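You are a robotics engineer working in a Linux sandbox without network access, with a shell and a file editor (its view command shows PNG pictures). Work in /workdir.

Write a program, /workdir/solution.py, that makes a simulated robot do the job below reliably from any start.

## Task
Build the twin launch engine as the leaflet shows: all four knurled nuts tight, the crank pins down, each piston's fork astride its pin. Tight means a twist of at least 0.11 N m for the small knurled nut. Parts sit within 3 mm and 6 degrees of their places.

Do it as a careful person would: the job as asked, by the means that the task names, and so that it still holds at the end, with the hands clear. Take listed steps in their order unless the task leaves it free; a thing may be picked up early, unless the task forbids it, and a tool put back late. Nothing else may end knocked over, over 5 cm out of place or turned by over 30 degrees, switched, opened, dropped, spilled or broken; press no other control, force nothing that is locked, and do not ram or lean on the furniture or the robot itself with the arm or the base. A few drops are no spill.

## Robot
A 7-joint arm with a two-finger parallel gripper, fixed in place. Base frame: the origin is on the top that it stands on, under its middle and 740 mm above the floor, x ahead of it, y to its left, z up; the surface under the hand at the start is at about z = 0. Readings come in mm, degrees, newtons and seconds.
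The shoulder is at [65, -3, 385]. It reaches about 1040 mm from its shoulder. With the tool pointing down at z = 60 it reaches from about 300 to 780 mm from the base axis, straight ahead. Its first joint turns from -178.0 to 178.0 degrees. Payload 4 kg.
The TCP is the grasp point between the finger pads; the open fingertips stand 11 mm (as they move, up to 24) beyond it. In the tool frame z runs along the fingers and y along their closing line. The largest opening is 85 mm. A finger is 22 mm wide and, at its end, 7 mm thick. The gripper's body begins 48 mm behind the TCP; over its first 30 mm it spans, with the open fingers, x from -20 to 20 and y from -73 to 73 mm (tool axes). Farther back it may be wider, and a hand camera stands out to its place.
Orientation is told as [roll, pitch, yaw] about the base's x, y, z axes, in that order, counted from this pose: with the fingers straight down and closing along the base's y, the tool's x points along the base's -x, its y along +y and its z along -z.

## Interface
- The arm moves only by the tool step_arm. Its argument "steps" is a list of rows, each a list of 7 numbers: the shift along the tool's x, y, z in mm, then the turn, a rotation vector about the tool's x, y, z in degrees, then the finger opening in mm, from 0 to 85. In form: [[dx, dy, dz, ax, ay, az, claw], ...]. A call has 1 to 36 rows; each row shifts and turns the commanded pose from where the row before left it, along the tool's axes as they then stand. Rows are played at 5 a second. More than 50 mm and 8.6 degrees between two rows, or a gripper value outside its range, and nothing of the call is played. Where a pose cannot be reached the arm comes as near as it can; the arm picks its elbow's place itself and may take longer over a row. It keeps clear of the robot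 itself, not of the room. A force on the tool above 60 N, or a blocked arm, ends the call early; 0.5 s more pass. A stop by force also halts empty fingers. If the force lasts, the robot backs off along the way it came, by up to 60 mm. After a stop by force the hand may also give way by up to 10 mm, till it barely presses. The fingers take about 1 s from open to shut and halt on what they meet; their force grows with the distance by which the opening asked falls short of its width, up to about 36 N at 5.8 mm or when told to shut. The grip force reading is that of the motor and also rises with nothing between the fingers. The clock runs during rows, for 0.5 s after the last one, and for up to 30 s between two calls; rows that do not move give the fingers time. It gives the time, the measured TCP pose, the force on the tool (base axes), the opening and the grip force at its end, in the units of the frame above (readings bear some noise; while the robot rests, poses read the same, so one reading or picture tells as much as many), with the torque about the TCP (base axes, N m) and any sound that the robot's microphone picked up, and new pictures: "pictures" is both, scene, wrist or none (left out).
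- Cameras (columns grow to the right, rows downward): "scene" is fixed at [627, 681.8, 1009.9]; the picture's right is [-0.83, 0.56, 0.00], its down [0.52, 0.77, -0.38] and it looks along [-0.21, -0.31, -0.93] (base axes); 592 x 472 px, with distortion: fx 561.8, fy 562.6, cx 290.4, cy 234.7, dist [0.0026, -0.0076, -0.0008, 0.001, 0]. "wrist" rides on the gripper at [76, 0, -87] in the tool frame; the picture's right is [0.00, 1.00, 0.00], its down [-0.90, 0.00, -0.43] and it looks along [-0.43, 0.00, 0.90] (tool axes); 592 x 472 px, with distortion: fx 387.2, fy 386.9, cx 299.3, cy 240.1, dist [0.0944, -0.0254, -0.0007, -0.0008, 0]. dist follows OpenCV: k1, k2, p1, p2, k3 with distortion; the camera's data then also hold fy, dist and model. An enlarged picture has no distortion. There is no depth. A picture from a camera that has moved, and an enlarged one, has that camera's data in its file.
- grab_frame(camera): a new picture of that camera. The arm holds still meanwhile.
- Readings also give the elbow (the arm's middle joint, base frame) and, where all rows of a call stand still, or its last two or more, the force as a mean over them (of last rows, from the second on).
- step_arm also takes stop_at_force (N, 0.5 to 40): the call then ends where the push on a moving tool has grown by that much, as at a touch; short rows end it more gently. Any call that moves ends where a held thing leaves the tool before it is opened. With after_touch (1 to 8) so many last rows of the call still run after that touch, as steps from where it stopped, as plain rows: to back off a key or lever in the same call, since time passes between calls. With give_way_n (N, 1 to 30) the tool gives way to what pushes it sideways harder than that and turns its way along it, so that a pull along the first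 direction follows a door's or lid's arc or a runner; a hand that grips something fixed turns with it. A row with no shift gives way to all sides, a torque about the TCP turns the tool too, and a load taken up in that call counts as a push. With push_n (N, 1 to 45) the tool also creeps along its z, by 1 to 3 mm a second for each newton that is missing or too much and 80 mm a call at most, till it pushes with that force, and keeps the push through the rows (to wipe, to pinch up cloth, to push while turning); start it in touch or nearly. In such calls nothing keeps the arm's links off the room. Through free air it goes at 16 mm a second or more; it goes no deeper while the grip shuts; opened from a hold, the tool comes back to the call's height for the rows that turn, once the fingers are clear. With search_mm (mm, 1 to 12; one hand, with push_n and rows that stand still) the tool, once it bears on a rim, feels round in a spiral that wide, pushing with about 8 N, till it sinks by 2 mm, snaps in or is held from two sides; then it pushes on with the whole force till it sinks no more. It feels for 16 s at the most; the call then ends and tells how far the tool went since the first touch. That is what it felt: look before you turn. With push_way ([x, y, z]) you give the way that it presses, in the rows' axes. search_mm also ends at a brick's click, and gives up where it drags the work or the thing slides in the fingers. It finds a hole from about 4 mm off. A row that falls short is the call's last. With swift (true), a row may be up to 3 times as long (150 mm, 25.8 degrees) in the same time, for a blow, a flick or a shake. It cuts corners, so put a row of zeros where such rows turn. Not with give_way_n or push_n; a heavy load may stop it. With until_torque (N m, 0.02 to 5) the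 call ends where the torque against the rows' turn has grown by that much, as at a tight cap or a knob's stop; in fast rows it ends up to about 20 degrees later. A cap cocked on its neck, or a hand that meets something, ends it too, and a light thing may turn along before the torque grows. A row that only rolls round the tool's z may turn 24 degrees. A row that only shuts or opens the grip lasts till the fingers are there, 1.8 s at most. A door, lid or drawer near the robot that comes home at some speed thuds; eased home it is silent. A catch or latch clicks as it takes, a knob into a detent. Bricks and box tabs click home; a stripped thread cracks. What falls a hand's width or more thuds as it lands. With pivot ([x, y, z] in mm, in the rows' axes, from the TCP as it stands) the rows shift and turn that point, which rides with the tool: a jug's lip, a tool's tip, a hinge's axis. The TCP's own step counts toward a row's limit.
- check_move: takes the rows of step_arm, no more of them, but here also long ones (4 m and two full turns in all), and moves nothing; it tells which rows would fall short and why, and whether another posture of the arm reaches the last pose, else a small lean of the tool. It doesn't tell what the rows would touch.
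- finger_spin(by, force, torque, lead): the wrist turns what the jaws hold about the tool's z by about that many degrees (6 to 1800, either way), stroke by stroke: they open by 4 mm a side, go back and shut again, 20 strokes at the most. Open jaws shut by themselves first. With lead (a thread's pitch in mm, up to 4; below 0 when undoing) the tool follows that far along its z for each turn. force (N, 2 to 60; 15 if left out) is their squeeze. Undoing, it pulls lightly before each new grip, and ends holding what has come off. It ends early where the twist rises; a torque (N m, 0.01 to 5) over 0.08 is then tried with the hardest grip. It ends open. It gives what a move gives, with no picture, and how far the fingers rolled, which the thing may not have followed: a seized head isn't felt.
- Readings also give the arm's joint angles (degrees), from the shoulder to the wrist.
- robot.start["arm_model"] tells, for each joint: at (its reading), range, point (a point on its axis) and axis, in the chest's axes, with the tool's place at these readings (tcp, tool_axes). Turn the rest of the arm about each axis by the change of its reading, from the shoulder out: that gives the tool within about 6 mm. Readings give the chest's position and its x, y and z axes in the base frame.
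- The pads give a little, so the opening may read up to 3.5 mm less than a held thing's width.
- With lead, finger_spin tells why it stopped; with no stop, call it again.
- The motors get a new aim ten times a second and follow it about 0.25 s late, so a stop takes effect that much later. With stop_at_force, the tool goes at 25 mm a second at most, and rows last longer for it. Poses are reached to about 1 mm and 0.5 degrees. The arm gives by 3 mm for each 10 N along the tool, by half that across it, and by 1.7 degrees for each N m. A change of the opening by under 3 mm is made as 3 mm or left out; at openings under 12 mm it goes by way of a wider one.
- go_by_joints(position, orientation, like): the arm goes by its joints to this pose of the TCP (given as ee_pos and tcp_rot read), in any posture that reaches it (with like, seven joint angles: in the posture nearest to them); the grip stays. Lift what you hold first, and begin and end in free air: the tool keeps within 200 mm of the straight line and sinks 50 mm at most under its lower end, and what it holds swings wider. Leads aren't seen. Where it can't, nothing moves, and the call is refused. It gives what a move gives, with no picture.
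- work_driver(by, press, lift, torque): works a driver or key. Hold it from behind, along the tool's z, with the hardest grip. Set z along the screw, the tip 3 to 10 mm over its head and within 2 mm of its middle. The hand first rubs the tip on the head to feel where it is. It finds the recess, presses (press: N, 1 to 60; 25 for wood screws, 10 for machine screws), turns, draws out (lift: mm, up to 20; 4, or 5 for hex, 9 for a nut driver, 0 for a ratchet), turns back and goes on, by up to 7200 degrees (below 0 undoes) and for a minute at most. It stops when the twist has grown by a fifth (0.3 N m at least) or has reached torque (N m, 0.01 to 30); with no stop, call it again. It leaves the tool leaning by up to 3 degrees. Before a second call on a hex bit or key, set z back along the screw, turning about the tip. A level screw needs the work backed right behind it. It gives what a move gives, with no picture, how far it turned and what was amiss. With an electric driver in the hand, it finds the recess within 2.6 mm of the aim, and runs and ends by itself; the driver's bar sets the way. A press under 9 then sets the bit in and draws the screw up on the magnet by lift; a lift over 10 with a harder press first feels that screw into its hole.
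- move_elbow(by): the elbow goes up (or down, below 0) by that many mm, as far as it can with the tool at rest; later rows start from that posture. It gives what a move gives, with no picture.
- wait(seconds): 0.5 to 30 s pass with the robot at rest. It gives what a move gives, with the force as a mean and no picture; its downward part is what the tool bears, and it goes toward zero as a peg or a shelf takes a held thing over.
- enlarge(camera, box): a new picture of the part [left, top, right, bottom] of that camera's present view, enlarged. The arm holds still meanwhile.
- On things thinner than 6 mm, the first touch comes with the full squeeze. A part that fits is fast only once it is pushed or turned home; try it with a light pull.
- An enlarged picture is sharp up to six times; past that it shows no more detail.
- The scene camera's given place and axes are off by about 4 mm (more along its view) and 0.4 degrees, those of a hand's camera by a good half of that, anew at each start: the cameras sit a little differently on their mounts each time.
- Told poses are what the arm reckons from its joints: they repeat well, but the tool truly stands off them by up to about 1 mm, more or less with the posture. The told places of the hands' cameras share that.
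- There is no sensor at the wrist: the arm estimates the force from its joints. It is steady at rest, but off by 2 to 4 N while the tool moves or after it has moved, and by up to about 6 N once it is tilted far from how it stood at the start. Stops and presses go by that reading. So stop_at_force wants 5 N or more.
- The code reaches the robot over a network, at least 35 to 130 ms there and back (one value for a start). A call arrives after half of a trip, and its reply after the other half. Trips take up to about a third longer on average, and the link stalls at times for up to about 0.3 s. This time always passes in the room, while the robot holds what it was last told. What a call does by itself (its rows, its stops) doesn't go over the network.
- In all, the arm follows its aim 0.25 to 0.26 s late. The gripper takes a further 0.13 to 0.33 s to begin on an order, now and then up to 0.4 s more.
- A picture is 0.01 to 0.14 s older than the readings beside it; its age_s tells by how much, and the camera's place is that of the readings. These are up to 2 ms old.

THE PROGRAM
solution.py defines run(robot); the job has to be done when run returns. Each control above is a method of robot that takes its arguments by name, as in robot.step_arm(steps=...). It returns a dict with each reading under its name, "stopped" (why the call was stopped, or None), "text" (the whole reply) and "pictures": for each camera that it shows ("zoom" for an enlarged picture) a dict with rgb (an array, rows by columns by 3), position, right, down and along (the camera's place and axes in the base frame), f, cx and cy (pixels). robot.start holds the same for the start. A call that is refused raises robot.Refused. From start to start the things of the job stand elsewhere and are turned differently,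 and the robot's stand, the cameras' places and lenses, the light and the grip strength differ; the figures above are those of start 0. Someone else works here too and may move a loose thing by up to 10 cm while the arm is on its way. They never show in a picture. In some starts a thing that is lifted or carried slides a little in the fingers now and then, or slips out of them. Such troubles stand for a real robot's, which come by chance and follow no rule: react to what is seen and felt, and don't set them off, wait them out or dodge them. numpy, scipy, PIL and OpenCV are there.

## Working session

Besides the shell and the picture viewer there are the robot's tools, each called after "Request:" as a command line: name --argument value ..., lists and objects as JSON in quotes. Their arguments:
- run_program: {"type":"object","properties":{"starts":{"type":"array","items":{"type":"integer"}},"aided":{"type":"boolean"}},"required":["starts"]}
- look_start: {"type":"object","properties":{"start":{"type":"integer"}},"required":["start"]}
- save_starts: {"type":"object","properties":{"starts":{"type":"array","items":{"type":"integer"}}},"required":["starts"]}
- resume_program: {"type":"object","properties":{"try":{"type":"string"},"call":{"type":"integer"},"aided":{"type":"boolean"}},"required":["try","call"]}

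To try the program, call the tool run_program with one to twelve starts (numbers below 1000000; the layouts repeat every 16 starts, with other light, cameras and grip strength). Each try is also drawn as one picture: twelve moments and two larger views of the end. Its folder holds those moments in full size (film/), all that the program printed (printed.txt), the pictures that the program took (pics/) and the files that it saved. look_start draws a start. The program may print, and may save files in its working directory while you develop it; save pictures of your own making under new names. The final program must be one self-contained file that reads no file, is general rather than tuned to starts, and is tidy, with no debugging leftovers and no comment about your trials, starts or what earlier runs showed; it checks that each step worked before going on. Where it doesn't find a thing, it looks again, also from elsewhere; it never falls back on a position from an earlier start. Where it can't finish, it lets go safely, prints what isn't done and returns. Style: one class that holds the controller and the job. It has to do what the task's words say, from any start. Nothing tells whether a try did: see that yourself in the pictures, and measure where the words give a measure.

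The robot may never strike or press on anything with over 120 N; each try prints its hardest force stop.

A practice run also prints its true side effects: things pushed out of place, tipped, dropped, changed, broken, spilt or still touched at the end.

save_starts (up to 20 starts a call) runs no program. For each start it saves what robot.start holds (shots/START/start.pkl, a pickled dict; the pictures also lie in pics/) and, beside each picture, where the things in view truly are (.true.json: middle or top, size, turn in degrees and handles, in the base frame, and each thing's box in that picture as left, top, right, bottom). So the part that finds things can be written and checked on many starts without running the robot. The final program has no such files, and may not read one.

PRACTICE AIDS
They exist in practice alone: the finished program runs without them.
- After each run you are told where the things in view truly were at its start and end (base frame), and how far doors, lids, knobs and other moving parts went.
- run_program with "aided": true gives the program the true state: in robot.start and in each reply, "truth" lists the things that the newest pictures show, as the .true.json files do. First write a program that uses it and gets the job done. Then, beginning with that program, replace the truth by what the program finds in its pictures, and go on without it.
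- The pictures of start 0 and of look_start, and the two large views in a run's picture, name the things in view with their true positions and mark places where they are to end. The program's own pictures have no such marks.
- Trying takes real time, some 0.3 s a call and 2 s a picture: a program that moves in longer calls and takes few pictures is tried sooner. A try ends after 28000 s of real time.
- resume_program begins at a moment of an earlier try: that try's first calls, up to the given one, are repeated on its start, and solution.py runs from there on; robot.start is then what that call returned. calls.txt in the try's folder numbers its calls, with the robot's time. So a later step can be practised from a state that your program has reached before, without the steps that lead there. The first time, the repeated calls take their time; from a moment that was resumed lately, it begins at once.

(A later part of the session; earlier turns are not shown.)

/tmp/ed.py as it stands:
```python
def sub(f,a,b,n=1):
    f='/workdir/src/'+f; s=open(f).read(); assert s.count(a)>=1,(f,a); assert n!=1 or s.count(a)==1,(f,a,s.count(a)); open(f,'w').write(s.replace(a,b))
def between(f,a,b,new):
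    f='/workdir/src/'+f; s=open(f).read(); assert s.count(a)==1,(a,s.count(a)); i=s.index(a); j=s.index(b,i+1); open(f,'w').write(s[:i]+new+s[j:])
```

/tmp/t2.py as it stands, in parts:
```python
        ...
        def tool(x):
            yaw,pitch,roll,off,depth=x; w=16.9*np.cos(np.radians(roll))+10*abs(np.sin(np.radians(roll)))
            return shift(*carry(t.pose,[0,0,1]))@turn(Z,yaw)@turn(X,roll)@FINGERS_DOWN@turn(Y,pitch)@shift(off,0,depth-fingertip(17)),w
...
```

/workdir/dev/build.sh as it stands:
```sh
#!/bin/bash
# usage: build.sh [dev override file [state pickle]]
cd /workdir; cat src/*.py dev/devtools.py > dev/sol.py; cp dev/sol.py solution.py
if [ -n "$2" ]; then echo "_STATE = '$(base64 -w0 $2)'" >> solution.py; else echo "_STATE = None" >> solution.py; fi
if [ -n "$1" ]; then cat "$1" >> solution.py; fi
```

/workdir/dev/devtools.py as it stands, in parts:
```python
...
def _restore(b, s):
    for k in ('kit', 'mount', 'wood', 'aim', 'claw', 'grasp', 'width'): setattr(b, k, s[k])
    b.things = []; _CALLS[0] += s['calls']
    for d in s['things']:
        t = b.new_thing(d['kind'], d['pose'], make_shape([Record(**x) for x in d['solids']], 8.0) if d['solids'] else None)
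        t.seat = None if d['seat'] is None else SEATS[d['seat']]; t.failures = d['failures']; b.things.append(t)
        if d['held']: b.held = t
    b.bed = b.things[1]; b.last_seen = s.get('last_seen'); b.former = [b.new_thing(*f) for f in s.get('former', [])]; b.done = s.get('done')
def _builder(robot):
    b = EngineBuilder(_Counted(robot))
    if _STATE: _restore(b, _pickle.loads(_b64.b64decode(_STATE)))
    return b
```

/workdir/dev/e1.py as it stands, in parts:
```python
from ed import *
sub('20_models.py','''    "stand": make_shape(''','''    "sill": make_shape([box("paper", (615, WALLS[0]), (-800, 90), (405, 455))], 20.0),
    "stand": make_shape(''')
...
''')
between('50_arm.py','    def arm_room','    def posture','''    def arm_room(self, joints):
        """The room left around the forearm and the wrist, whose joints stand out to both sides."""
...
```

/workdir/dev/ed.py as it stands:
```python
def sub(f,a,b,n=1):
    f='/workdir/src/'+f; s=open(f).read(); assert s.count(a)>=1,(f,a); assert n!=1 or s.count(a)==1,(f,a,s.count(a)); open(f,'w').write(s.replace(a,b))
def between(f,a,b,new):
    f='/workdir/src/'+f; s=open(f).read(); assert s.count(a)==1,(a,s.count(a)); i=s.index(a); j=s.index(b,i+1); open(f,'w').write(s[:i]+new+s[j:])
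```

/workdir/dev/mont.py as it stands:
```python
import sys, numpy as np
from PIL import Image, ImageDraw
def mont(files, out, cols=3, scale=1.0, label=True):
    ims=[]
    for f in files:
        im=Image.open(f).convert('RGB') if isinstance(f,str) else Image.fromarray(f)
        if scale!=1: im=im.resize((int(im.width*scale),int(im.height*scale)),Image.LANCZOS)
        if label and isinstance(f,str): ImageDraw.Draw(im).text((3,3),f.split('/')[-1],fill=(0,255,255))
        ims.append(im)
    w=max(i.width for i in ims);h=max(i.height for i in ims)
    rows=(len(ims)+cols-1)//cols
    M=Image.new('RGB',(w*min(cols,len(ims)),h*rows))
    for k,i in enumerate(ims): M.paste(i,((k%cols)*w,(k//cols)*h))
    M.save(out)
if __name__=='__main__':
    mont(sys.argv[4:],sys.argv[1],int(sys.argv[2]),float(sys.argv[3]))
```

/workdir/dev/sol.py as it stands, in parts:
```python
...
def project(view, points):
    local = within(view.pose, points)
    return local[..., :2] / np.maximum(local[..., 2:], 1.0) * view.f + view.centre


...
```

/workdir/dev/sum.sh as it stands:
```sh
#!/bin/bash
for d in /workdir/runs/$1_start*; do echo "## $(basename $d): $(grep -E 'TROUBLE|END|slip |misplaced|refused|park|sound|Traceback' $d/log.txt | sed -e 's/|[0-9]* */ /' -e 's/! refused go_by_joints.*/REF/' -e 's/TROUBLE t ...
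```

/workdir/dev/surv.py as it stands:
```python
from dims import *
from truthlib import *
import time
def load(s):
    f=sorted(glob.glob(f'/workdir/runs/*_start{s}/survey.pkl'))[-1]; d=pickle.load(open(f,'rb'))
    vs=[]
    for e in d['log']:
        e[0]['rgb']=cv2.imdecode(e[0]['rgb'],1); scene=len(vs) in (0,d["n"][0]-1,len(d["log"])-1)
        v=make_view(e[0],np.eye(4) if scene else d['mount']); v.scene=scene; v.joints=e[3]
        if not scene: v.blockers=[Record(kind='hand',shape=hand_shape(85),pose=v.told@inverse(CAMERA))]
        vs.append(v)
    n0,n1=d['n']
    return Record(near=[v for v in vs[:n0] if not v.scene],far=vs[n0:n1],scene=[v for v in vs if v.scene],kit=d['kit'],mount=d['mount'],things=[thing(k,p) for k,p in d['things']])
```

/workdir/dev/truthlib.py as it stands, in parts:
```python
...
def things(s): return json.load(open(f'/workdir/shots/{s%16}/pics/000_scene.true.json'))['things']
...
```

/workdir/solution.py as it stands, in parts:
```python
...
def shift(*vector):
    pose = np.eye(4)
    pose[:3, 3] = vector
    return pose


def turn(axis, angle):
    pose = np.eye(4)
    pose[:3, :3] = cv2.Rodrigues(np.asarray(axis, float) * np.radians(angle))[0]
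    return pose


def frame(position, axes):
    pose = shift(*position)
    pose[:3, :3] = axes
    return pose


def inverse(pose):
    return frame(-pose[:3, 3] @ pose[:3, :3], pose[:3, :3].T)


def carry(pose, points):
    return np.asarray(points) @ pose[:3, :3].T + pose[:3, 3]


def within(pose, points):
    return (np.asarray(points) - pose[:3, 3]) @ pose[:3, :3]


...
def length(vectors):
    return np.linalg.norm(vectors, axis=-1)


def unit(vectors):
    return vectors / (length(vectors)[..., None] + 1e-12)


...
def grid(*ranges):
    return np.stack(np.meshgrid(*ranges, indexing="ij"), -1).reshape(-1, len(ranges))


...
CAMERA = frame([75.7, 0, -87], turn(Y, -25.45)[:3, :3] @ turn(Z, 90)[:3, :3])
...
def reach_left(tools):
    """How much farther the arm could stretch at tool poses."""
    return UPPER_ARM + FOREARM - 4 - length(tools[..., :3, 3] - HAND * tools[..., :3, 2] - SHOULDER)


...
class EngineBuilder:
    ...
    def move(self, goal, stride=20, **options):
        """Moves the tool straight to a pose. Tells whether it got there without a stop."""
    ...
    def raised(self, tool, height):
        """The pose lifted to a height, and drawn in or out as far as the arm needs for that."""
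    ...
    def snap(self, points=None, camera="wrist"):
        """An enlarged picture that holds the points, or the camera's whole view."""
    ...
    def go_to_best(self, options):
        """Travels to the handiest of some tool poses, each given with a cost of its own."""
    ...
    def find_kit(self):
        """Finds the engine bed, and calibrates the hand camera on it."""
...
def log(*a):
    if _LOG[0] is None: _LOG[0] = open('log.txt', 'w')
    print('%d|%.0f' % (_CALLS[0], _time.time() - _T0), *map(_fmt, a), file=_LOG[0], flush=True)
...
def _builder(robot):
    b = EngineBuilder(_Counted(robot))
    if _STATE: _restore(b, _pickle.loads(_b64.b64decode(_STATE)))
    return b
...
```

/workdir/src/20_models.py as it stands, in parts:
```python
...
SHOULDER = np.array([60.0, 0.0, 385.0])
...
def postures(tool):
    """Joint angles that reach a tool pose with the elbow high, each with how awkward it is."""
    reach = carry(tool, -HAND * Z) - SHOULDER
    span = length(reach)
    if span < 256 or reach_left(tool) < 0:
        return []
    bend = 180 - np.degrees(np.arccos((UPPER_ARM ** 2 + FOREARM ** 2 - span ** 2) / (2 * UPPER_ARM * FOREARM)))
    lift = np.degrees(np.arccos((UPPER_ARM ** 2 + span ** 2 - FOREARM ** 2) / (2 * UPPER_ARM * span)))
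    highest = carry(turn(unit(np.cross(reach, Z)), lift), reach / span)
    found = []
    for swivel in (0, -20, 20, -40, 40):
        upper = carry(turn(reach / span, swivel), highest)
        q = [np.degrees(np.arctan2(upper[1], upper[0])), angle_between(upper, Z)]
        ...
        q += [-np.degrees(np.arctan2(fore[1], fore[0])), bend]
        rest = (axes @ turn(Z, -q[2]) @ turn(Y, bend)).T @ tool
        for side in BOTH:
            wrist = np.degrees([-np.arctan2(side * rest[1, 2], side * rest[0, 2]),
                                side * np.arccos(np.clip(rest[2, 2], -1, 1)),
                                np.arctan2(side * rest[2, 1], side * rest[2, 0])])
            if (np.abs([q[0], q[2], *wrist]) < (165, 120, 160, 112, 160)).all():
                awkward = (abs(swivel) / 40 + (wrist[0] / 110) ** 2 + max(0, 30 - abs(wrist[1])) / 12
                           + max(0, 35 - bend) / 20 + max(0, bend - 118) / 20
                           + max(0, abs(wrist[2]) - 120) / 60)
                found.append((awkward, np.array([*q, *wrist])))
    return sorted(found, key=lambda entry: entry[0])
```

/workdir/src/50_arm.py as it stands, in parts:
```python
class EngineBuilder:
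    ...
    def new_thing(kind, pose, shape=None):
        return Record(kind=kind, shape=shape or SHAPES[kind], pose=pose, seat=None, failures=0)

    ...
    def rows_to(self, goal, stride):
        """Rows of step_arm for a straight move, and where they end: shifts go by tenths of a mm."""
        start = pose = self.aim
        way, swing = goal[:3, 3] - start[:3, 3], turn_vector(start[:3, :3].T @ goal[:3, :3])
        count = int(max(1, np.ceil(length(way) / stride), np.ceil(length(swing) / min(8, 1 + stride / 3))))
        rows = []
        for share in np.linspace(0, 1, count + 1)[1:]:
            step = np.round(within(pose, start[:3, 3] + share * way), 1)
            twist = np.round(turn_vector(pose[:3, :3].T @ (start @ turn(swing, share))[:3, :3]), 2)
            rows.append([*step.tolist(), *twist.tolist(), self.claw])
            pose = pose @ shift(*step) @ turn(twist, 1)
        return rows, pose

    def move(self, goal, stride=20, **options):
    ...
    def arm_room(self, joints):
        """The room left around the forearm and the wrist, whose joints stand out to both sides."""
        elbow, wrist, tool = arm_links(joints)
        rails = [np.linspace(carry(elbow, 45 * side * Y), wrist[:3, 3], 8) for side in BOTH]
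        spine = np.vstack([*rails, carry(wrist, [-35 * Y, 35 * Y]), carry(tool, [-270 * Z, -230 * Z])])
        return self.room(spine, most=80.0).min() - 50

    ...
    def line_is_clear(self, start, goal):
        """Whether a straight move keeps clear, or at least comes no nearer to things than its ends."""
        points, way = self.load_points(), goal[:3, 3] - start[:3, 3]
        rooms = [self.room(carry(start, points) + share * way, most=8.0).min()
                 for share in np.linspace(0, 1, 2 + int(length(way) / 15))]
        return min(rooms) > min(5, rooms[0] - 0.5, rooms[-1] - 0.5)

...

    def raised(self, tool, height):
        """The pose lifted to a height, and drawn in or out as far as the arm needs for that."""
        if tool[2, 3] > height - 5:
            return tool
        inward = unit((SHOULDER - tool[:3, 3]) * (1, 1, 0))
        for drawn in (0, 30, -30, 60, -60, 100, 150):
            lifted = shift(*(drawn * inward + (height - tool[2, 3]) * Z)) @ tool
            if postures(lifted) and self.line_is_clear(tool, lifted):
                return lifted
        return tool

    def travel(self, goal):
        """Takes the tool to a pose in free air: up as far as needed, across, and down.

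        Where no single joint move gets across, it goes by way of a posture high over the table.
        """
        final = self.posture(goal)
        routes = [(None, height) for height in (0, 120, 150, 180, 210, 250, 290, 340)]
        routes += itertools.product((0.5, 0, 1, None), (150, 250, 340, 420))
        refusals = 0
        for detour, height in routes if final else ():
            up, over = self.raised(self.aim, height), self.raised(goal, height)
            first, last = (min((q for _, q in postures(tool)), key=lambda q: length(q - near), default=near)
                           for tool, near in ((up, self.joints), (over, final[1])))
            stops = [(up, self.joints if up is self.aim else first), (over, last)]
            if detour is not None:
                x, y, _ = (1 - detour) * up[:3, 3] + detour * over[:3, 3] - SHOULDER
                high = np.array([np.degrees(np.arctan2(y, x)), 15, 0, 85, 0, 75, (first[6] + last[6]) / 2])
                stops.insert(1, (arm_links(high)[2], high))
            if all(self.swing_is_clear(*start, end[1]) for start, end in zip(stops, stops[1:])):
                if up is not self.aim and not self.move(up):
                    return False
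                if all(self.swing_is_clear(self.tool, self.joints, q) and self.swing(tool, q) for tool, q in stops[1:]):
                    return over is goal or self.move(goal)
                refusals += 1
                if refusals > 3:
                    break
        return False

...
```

Request:
resume_program --try "039_start60" --call 482

```text
start 60: the program ran to its end; ended at 1169 s after 38 calls; force stops 0; side effects: none; picture: runs/045_start60/film.png
truly, at the start (base frame, mm): bright twin crank middle [489.0, 177.0, 25.0], turned 153.0 degrees; brass bearing keep middle [767.0, -165.0, 18.0], turned 43.0 degrees; brass bearing keep middle [686.0, 3.0, 18.0], turned 71.0 degrees; maroon disc wheel middle [222.0, -15.0, 11.0], turned -110.0 degrees; turned pillar middle [665.0, -81.0, 61.0], turned 135.0 degrees; turned pillar middle [630.0, -117.0, 61.0], turned 135.0 degrees; turned pillar middle [632.0, -48.0, 61.0], turned 135.0 degrees; turned pillar middle [597.0, -83.0, 61.0], turned 135.0 degrees; maroon cylinder platform middle [601.0, -229.0, 24.0], turned 135.0 degrees; lagged cylinder middle [588.0, 86.0, 38.0], turned 63.0 degrees; fork-ended piston middle [283.0, 99.0, 87.0], turned 135.0 degrees; brass gland head middle [396.0, 144.0, 23.0], turned -44.0 degrees; lagged cylinder middle [347.0, 327.0, 38.0], turned 70.0 degrees; fork-ended piston middle [219.0, 163.0, 87.0], turned 135.0 degrees; brass gland head middle [294.0, 293.0, 23.0], turned -148.0 degrees; small knurled nut middle [745.0, -258.0, 6.0], turned 169.0 degrees
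truly, at the end (base frame, mm): bright twin crank middle [447.0, 7.0, 62.0], turned 135.0 degrees; brass bearing keep middle [413.0, 41.0, 72.0], turned 135.0 degrees; brass bearing keep middle [500.0, -47.0, 72.0], turned 135.0 degrees; maroon disc wheel middle [222.0, -15.0, 11.0], turned -110.0 degrees; turned pillar middle [665.0, -81.0, 61.0], turned 135.0 degrees; turned pillar middle [630.0, -117.0, 61.0], turned 135.0 degrees; turned pillar middle [632.0, -48.0, 61.0], turned 135.0 degrees; turned pillar middle [597.0, -83.0, 61.0], turned 135.0 degrees; maroon cylinder platform middle [601.0, -229.0, 24.0], turned 135.0 degrees; lagged cylinder middle [588.0, 86.0, 38.0], turned 63.0 degrees; fork-ended piston middle [283.0, 99.0, 87.0], turned 135.0 degrees; brass gland head middle [396.0, 144.0, 23.0], turned -44.0 degrees; lagged cylinder middle [347.0, 328.0, 38.0], turned 70.0 degrees; fork-ended piston middle [219.0, 163.0, 87.0], turned 135.0 degrees; brass gland head middle [294.0, 293.0, 23.0], turned -148.0 degrees; small knurled nut middle [427.0, 55.0, 84.0], turned -2.0 degrees
```

```bash
cd /workdir; cut -c1-170 runs/045_start60/log.txt; cd dev; export OMP_NUM_THREADS=1 OPENBLAS_NUM_THREADS=1; ls /tmp/det*.pkl | wc -l; sed -i 's|b.things=\[b.new_thing(k,p) for k,p in pickle.load(open(f./tmp/det{s}.pkl.,.rb.))\]; b.bed=b.things\[1\]|&; b.things.append(b.new_thing("sill",b.kit))|' t_all.py; grep -c sill t_all.py; (python t_all.py nodet 0 1 2 3 4 5 6 > /tmp/a1.txt 2>&1 & python t_all.py nodet 7 8 9 11 12 14 15 > /tmp/a2.txt 2>&1; wait); cat /tmp/a1.txt /tmp/a2.txt
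```

```text
476|3    ! step_arm the upper arm leant on something, up to 57 N | hardest press of base, trunk or arm so far: 56 N | stops so far: 1 | stopped in row 1: the arm was bloc
477|4    ! step_arm the upper arm leant on something, up to 49 N | hardest press of base, trunk or arm so far: 56 N | stops so far: 2 | stopped in row 3: the arm was bloc
478|4    ! step_arm the upper arm leant on something, up to 32 N | hardest press of base, trunk or arm so far: 56 N | stops so far: 3 | stopped in row 3: the arm was bloc
479|5    ! step_arm hardest press of base, trunk or arm so far: 56 N | stops so far: 3
480|6    ! go_by_joints hardest press of base, trunk or arm so far: 56 N | stops so far: 3
481|6    ! wait hardest press of base, trunk or arm so far: 56 N | stops so far: 3
483|9    ! go_by_joints hardest press of base, trunk or arm so far: 56 N | stops so far: 3
484|9    ! wait hardest press of base, trunk or arm so far: 56 N | stops so far: 3
486|11    ! go_by_joints hardest press of base, trunk or arm so far: 56 N | stops so far: 3
487|11    ! wait hardest press of base, trunk or arm so far: 56 N | stops so far: 3
488|15   engine 0.34 [0.77 -0.09 0.00] [0.00 -0.00 0.01]
488|15 True [0.77 -0.09 0.00]
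489|16    ! step_arm hardest press of base, trunk or arm so far: 56 N | stops so far: 3
490|18    ! go_by_joints hardest press of base, trunk or arm so far: 56 N | stops so far: 3
491|18    ! wait hardest press of base, trunk or arm so far: 56 N | stops so far: 3
493|21    ! go_by_joints hardest press of base, trunk or arm so far: 56 N | stops so far: 3
494|21    ! wait hardest press of base, trunk or arm so far: 56 N | stops so far: 3
496|25    ! go_by_joints hardest press of base, trunk or arm so far: 56 N | stops so far: 3
497|25    ! wait hardest press of base, trunk or arm so far: 56 N | stops so far: 3
498|29   engine 0.37 [-0.26 -0.39 0.00] [-0.00 -0.00 0.02]
498|29 True [-0.26 -0.39 0.00]
499|30    ! step_arm hardest press of base, trunk or arm so far: 56 N | stops so far: 3
500|31    ! go_by_joints hardest press of base, trunk or arm so far: 56 N | stops so far: 3
501|31    ! wait hardest press of base, trunk or arm so far: 56 N | stops so far: 3
503|34    ! go_by_joints hardest press of base, trunk or arm so far: 56 N | stops so far: 3
504|35    ! wait hardest press of base, trunk or arm so far: 56 N | stops so far: 3
506|37    ! go_by_joints hardest press of base, trunk or arm so far: 56 N | stops so far: 3
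507|37    ! wait hardest press of base, trunk or arm so far: 56 N | stops so far: 3
508|41   engine 0.39 [-0.05 -0.37 0.00] [0.01 -0.01 -0.02]
508|41 True [-0.05 -0.37 0.00]
14
1
L0 1s missing {}: nut[-377, 43, 6] l90 9.9 PARK w17+12 t15 (1s) | nut[-364, -125, 18] l0 5.6 w17+12 t30 (4s) | head[241, 99, 12] l0 5.4 w18+12 t15 (6s) | 
L1 1s missing {}: head[379, -114, 2] l17 7.1 w18+12 t30 (4s) | 
L2 1s missing {}: keep[-255, -19, 18] l14 6.8 w58+7 t44 (5s) | nut[-383, -32, 5] l15 2.8 PARK w17+12 t10 (10s) | 
L3 1s missing {}: [ERR keep [1. 0. 3.]] 
L4 1s missing {}: keep[-337, -116, 19] l0 5.8 w58+12 t30 (1s) | keep[-392, 11, 11] l90 8.8 PARK w58+12 t30 (1s) | nut[-244, -117, 18] l0 2.7 PARK w17+12 t11 (24s) | nut[-288, -205, 6] l0 9.6 w17+7 t45 (1s) | 
L5 1s missing {}: [ERR keep [ 0. -0.  4.]] keep[-361, -87, 18] l0 7.6 w16+12 t30 (1s) | nut[-313, -203, 6] l0 1.8 PARK w17+12 t43 (13s) | nut[-364, -200, 7] l0 2.2 PARK w17+12 t44 (9s) | cylinder[194, 139, 19] l90 8.7 PARK w37+12 t15 (1s) | 
L6 1s missing {}: cylinder[398, -101, 20] l90 6.3 w37+12 t17 (1s) | 
L7 1s missing {}: nut[-378, -186, 10] l45 6.7 w17+12 t18 (2s) | cylinder[212, 100, 12] l0 6.8 w37+12 t45 (2s) | 
L8 1s missing {}: head[374, -108, 8] l42 4.5 w18+12 t27 (10s) | 
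L9 1s missing {}: keep[-325, -75, 17] l0 5.3 w58+12 t0 (2s) | nut[-176, -6, 18] l0 5.1 w17+12 t0 (7s) | cylinder[394, -40, 19] l90 6.4 PARK w37+12 t0 (1s) | head[262, -197, 7] l37 5.6 w18+12 t8 (6s) | head[355, -195, 8] l40 6.4 w38+12 t7 (8s) | 
L11 1s missing {}: crank[36, -75, 22] l90 5.4 w70+7 t4 (2s) | keep[-380, -124, 14] l17 9.7 w58+12 t39 (0s) | 
L12 1s missing {}: [ERR wheel [-2.  1.  2.]] [ERR cylinder [-1.  3. -1.]] [ERR keep [1. 2. 3.]] [ERR keep [0. 2. 2.]] [ERR crank [-25.  -5.   0.]] nut[-381, -24, 9] l9 3.8 w17+12 t9 (9s) | nut[-338, -200, 13] l90 8.7 PARK w17+12 t18 (2s) | wheel[156, 175, 13] l0 7.2 w72+4 t45 (14s) | 
L14 1s missing {}: 
L15 1s missing {}: crank[29, -78, 22] l90 6.5 w70+4 t2 (2s) | keep[-374, -171, 15] l20 5.9 w16+12 t10 (2s) | 
```

```bash
cd /workdir
cat > dev/ex_wall.py <<'E'


def run(robot):
    b = _builder(robot)
    b.move(b.raised(b.aim, 400))
    b.find_kit()
    n = 0
    for eye, target in (((-100, -80, 420), (-150, 555, 420)), ((-250, -60, 400), (-200, 555, 450)), ((50, -100, 450), (-150, 555, 500)), ((-100, -50, 380), (-700, 300, 400)), ((0, -80, 420), (400, 555, 600))):
        eye, target = carry(b.kit, eye), carry(b.kit, target)
        along = unit(target - eye); opts = []
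        right = unit(np.cross(along, Z))
        for roll, d, yaw, pitch in itertools.product(range(0, 360, 30), grid([0, -60, 60], [0, -60, 60], [0, 60]), (0, -15, 15), (0, -15)):
            cam = shift(*d) @ frame(eye, np.array([right, np.cross(along, right), along]).T) @ turn(Y, yaw) @ turn(X, pitch) @ turn(Z, roll)
            opts.append((min(roll, 360 - roll) / 300 + length(d) / 200 + abs(yaw) / 40 + abs(pitch) / 40, cam @ inverse(CAMERA)))
        opts = [o for o in opts if reach_left(o[1]) > 0]
        ok = b.go_to_best(opts)
        v = b.snap(); log(ok, within(b.kit, v.pose[:3, 3]), b.joints.round())
        _pickle.dump((vars(v)['rgb'], v.pose, v.f, v.centre, b.kit), open('wall%d.pkl' % n, 'wb')); n += 1
E
dev/build.sh dev/ex_wall.py
```

```text
(no output)
```

Request:
run_program --starts '[60]'

```text
start 60: the program ran to its end; ended at 94 s after 46 calls; force stops 0; side effects: none; picture: runs/046_start60/film.png
truly, at the start (base frame, mm): bright twin crank middle [489.0, 177.0, 25.0], turned 153.0 degrees; brass bearing keep middle [767.0, -165.0, 18.0], turned 43.0 degrees; brass bearing keep middle [686.0, 3.0, 18.0], turned 71.0 degrees; maroon disc wheel middle [222.0, -15.0, 11.0], turned -110.0 degrees; turned pillar middle [665.0, -81.0, 61.0], turned 135.0 degrees; turned pillar middle [630.0, -117.0, 61.0], turned 135.0 degrees; turned pillar middle [632.0, -48.0, 61.0], turned 135.0 degrees; turned pillar middle [597.0, -83.0, 61.0], turned 135.0 degrees; maroon cylinder platform middle [601.0, -229.0, 24.0], turned 135.0 degrees; lagged cylinder middle [588.0, 86.0, 38.0], turned 63.0 degrees; fork-ended piston middle [283.0, 99.0, 87.0], turned 135.0 degrees; brass gland head middle [396.0, 144.0, 23.0],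 turned -44.0 degrees; lagged cylinder middle [347.0, 327.0, 38.0], turned 70.0 degrees; fork-ended piston middle [219.0, 163.0, 87.0], turned 135.0 degrees; brass gland head middle [294.0, 293.0, 23.0], turned -148.0 degrees; small knurled nut middle [745.0, -258.0, 6.0], turned 169.0 degrees
truly, at the end (base frame, mm): bright twin crank middle [489.0, 177.0, 25.0], turned 153.0 degrees; brass bearing keep middle [767.0, -165.0, 18.0], turned 43.0 degrees; brass bearing keep middle [686.0, 3.0, 18.0], turned 71.0 degrees; maroon disc wheel middle [222.0, -15.0, 11.0], turned -110.0 degrees; turned pillar middle [665.0, -81.0, 61.0], turned 135.0 degrees; turned pillar middle [630.0, -117.0, 61.0], turned 135.0 degrees; turned pillar middle [632.0, -48.0, 61.0], turned 135.0 degrees; turned pillar middle [597.0, -83.0, 61.0], turned 135.0 degrees; maroon cylinder platform middle [601.0, -229.0, 24.0], turned 135.0 degrees; lagged cylinder middle [588.0, 86.0, 38.0], turned 63.0 degrees; fork-ended piston middle [283.0, 99.0, 87.0], turned 135.0 degrees; brass gland head middle [396.0, 144.0, 23.0], turned -44.0 degrees; lagged cylinder middle [347.0, 327.0, 38.0], turned 70.0 degrees; fork-ended piston middle [219.0, 163.0, 87.0], turned 135.0 degrees; brass gland head middle [294.0, 293.0, 23.0], turned -148.0 degrees; small knurled nut middle [745.0, -258.0, 6.0], turned 169.0 degrees
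```

```bash
cd /workdir/dev; cut -c1-160 ../runs/046_start60/log.txt; cat > t_wall2.py <<'E'
from ov import *
ims=[]
for n in range(5):
    rgb,pose,f,c,kit=pickle.load(open('../runs/046_start60/wall%d.pkl'%n,'rb'))
    v=Record(rgb=rgb,pose=pose,f=f,centre=c); im=rgb.copy()
    for p,col in (((-133,273,452),(255,0,0)),((-133,555,452),(0,0,255))):
        q=project(v,carry(kit,np.array(p,float))); cv2.circle(im,(int(q[0]),int(q[1])),4,col,1)
    ims.append(im)
ims.append(ims[0]*0)
cv2.imwrite('/workdir/pics/w60b.png',np.vstack([np.hstack(ims[:3]),np.hstack(ims[3:])])[...,::-1])
E
python t_wall2.py
```

```text
21|20 kit 0.41 [456.4 -3.97 -0.09] [0.62 -0.01 -4.38] [-0.26 0.11 0.01]
24|24 True [-100.9 -83.7 420.4] [29.0 48.0 28.0 66.0 37.0 108.0 28.0]
26|25 True [-251.8 -63.6 400.6] [15.00 62.0 23.0 51.0 52.0 110.0 5.00]
28|27 True [51.9 -103.6 450.3] [59.0 47.0 28.0 98.0 49.0 106.0 -46.0]
29|29    ! refused go_by_joints it found no way there; nothing moved
29|29   ref 4 [-8.00 15.00 2.00 85.0 -1.00 75.0 7.00] [15.00 58.0 -0.00 126.0 -69.0 -106.0 59.0]
30|30    ! refused go_by_joints it found no way there; nothing moved
30|30   ref 3 [4.00 36.0 2.00 106.0 -32.0 -14.00 30.0] [15.00 58.0 -0.00 126.0 -69.0 -106.0 59.0]
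31|31    ! refused go_by_joints it found no way there; nothing moved
31|31   ref 2 [11.00 47.0 3.00 116.0 -50.0 -59.0 43.0] [15.00 58.0 -0.00 126.0 -69.0 -106.0 59.0]
34|33 True [-95.8 -50.6 381.0] [17.00 58.0 3.00 127.0 -69.0 -103.0 58.0]
35|37    ! refused go_by_joints it found no way there; nothing moved
35|37   ref 4 [-11.00 15.00 3.00 85.0 -1.00 75.0 16.00] [52.0 61.0 47.0 94.0 31.0 111.0 -29.0]
36|38    ! refused go_by_joints it found no way there; nothing moved
36|38   ref 3 [20.00 37.0 24.0 90.0 16.00 93.0 -7.00] [52.0 61.0 47.0 94.0 31.0 111.0 -29.0]
37|38    ! refused go_by_joints it found no way there; nothing moved
37|38   ref 2 [36.0 48.0 35.0 93.0 25.0 102.0 -18.00] [52.0 61.0 47.0 94.0 31.0 111.0 -29.0]
40|40 True [-0.94 1.07 419.8] [53.0 60.0 49.0 95.0 32.0 110.0 -27.0]
```

View /workdir/pics/w60b.png

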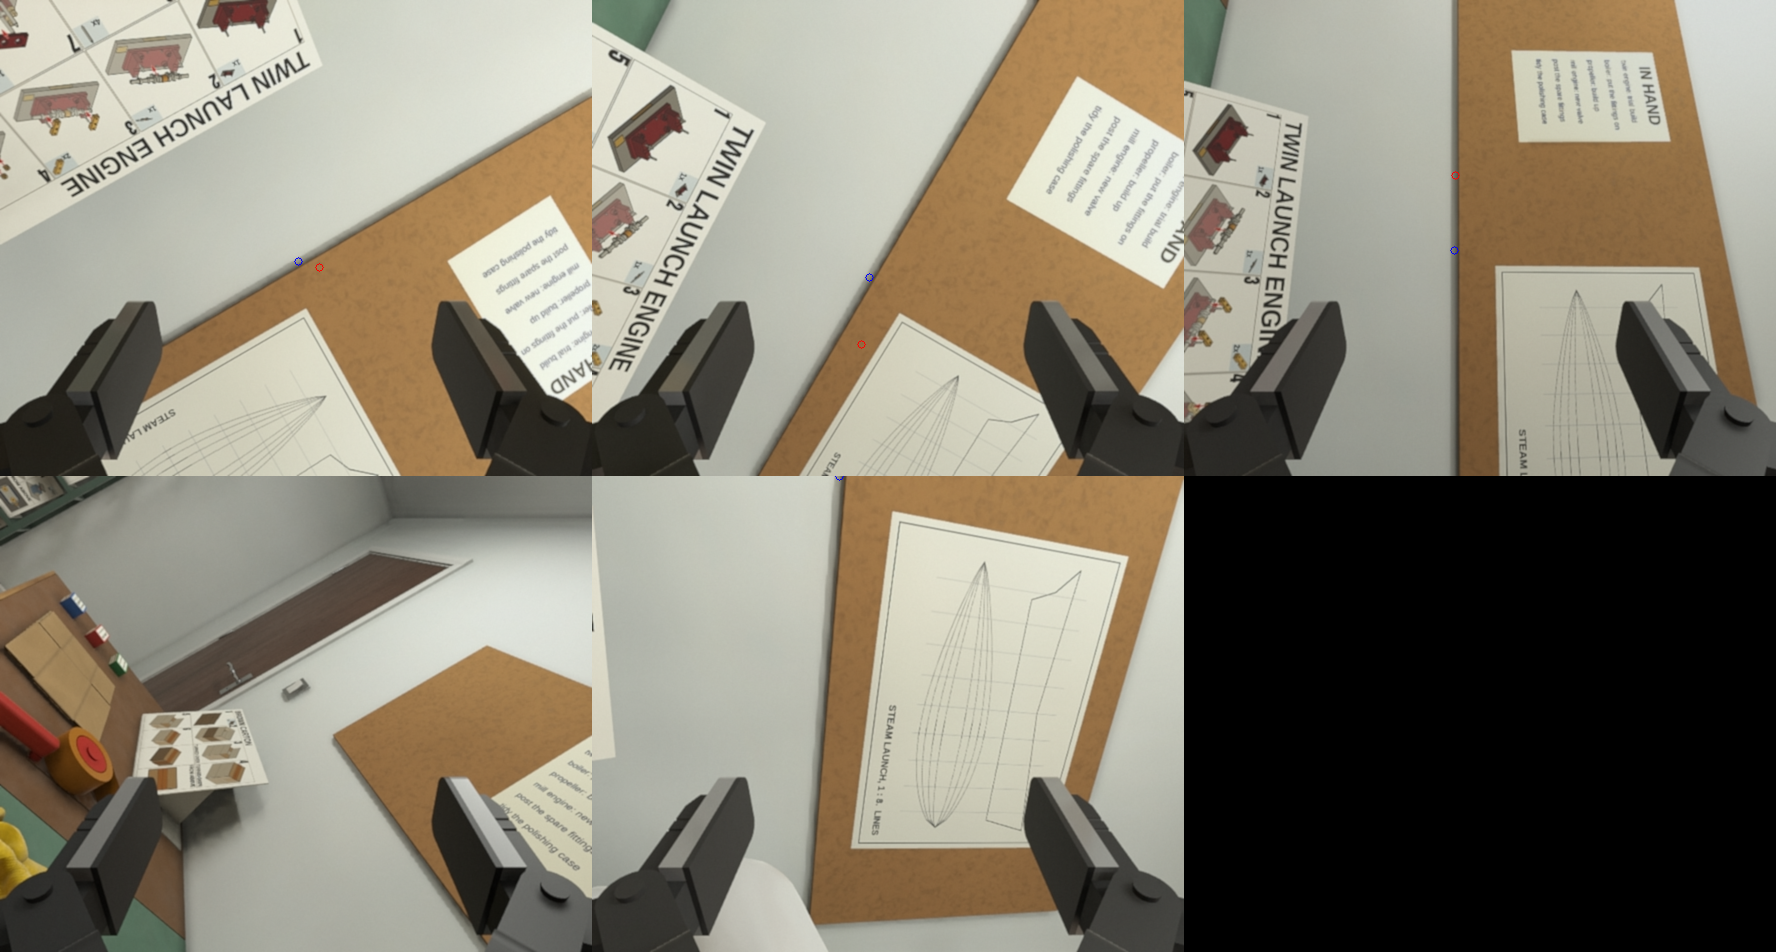

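```bash
cd /workdir/dev; cat > e3.py <<'E'
from ed import *
between('50_arm.py','    def raised','    def travel','''    def raised(self, tool, height):
        """The pose lifted to a height, and drawn in or out so that the arm neither folds nor stretches too far."""
        if tool[2, 3] > height - 5:
            return tool
        inward = unit((SHOULDER - tool[:3, 3]) * (1, 1, 0))
        paths = [np.linspace(tool, shift(*(drawn * inward + (height - tool[2, 3]) * Z)) @ tool, 6)
                 for drawn in (0, 30, -30, 60, -60, 100, -100, 150)]
        paths.sort(key=lambda path: max(440, reach_left(path).max()) // 8)
        return next((path[-1] for path in paths if postures(path[-1]) and self.line_is_clear(tool, path[-1])), tool)

''')
sub('20_models.py','span < 256','span < 268')
sub('20_models.py','max(0, bend - 118) / 20','max(0, bend - 118) / 14')
s=open('devtools.py').read()
s=s.replace("            return r\n        return g","""            if name == 'step_arm' and _B[0] is not None and _B[0].kit is not None:
                room = _B[0].arm_room(np.array(r['joint angles']))
                if room < 3: log('   ARMROOM', room, np.array(r['joint angles']).round())
            return r
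        return g""").replace("    if _STATE: _restore(b, _pickle.loads(_b64.b64decode(_STATE)))\n","    if _STATE: _restore(b, _pickle.loads(_b64.b64decode(_STATE)))\n    _B[0] = b\n")
s=s.replace("    b.bed = b.things[1];","    if not any(t.kind == 'sill' for t in b.things): b.things.append(b.new_thing('sill', b.kit))\n    b.bed = b.things[1];")
open('devtools.py','w').write(s)
s=open('sum.sh').read().replace("TROUBLE|END|","TROUBLE|END|leant|ARMROOM|").replace("|refused|","|"); open('sum.sh','w').write(s)
E
python e3.py; cd ..; dev/build.sh dev/r1.py
```

```text
(no output)
```

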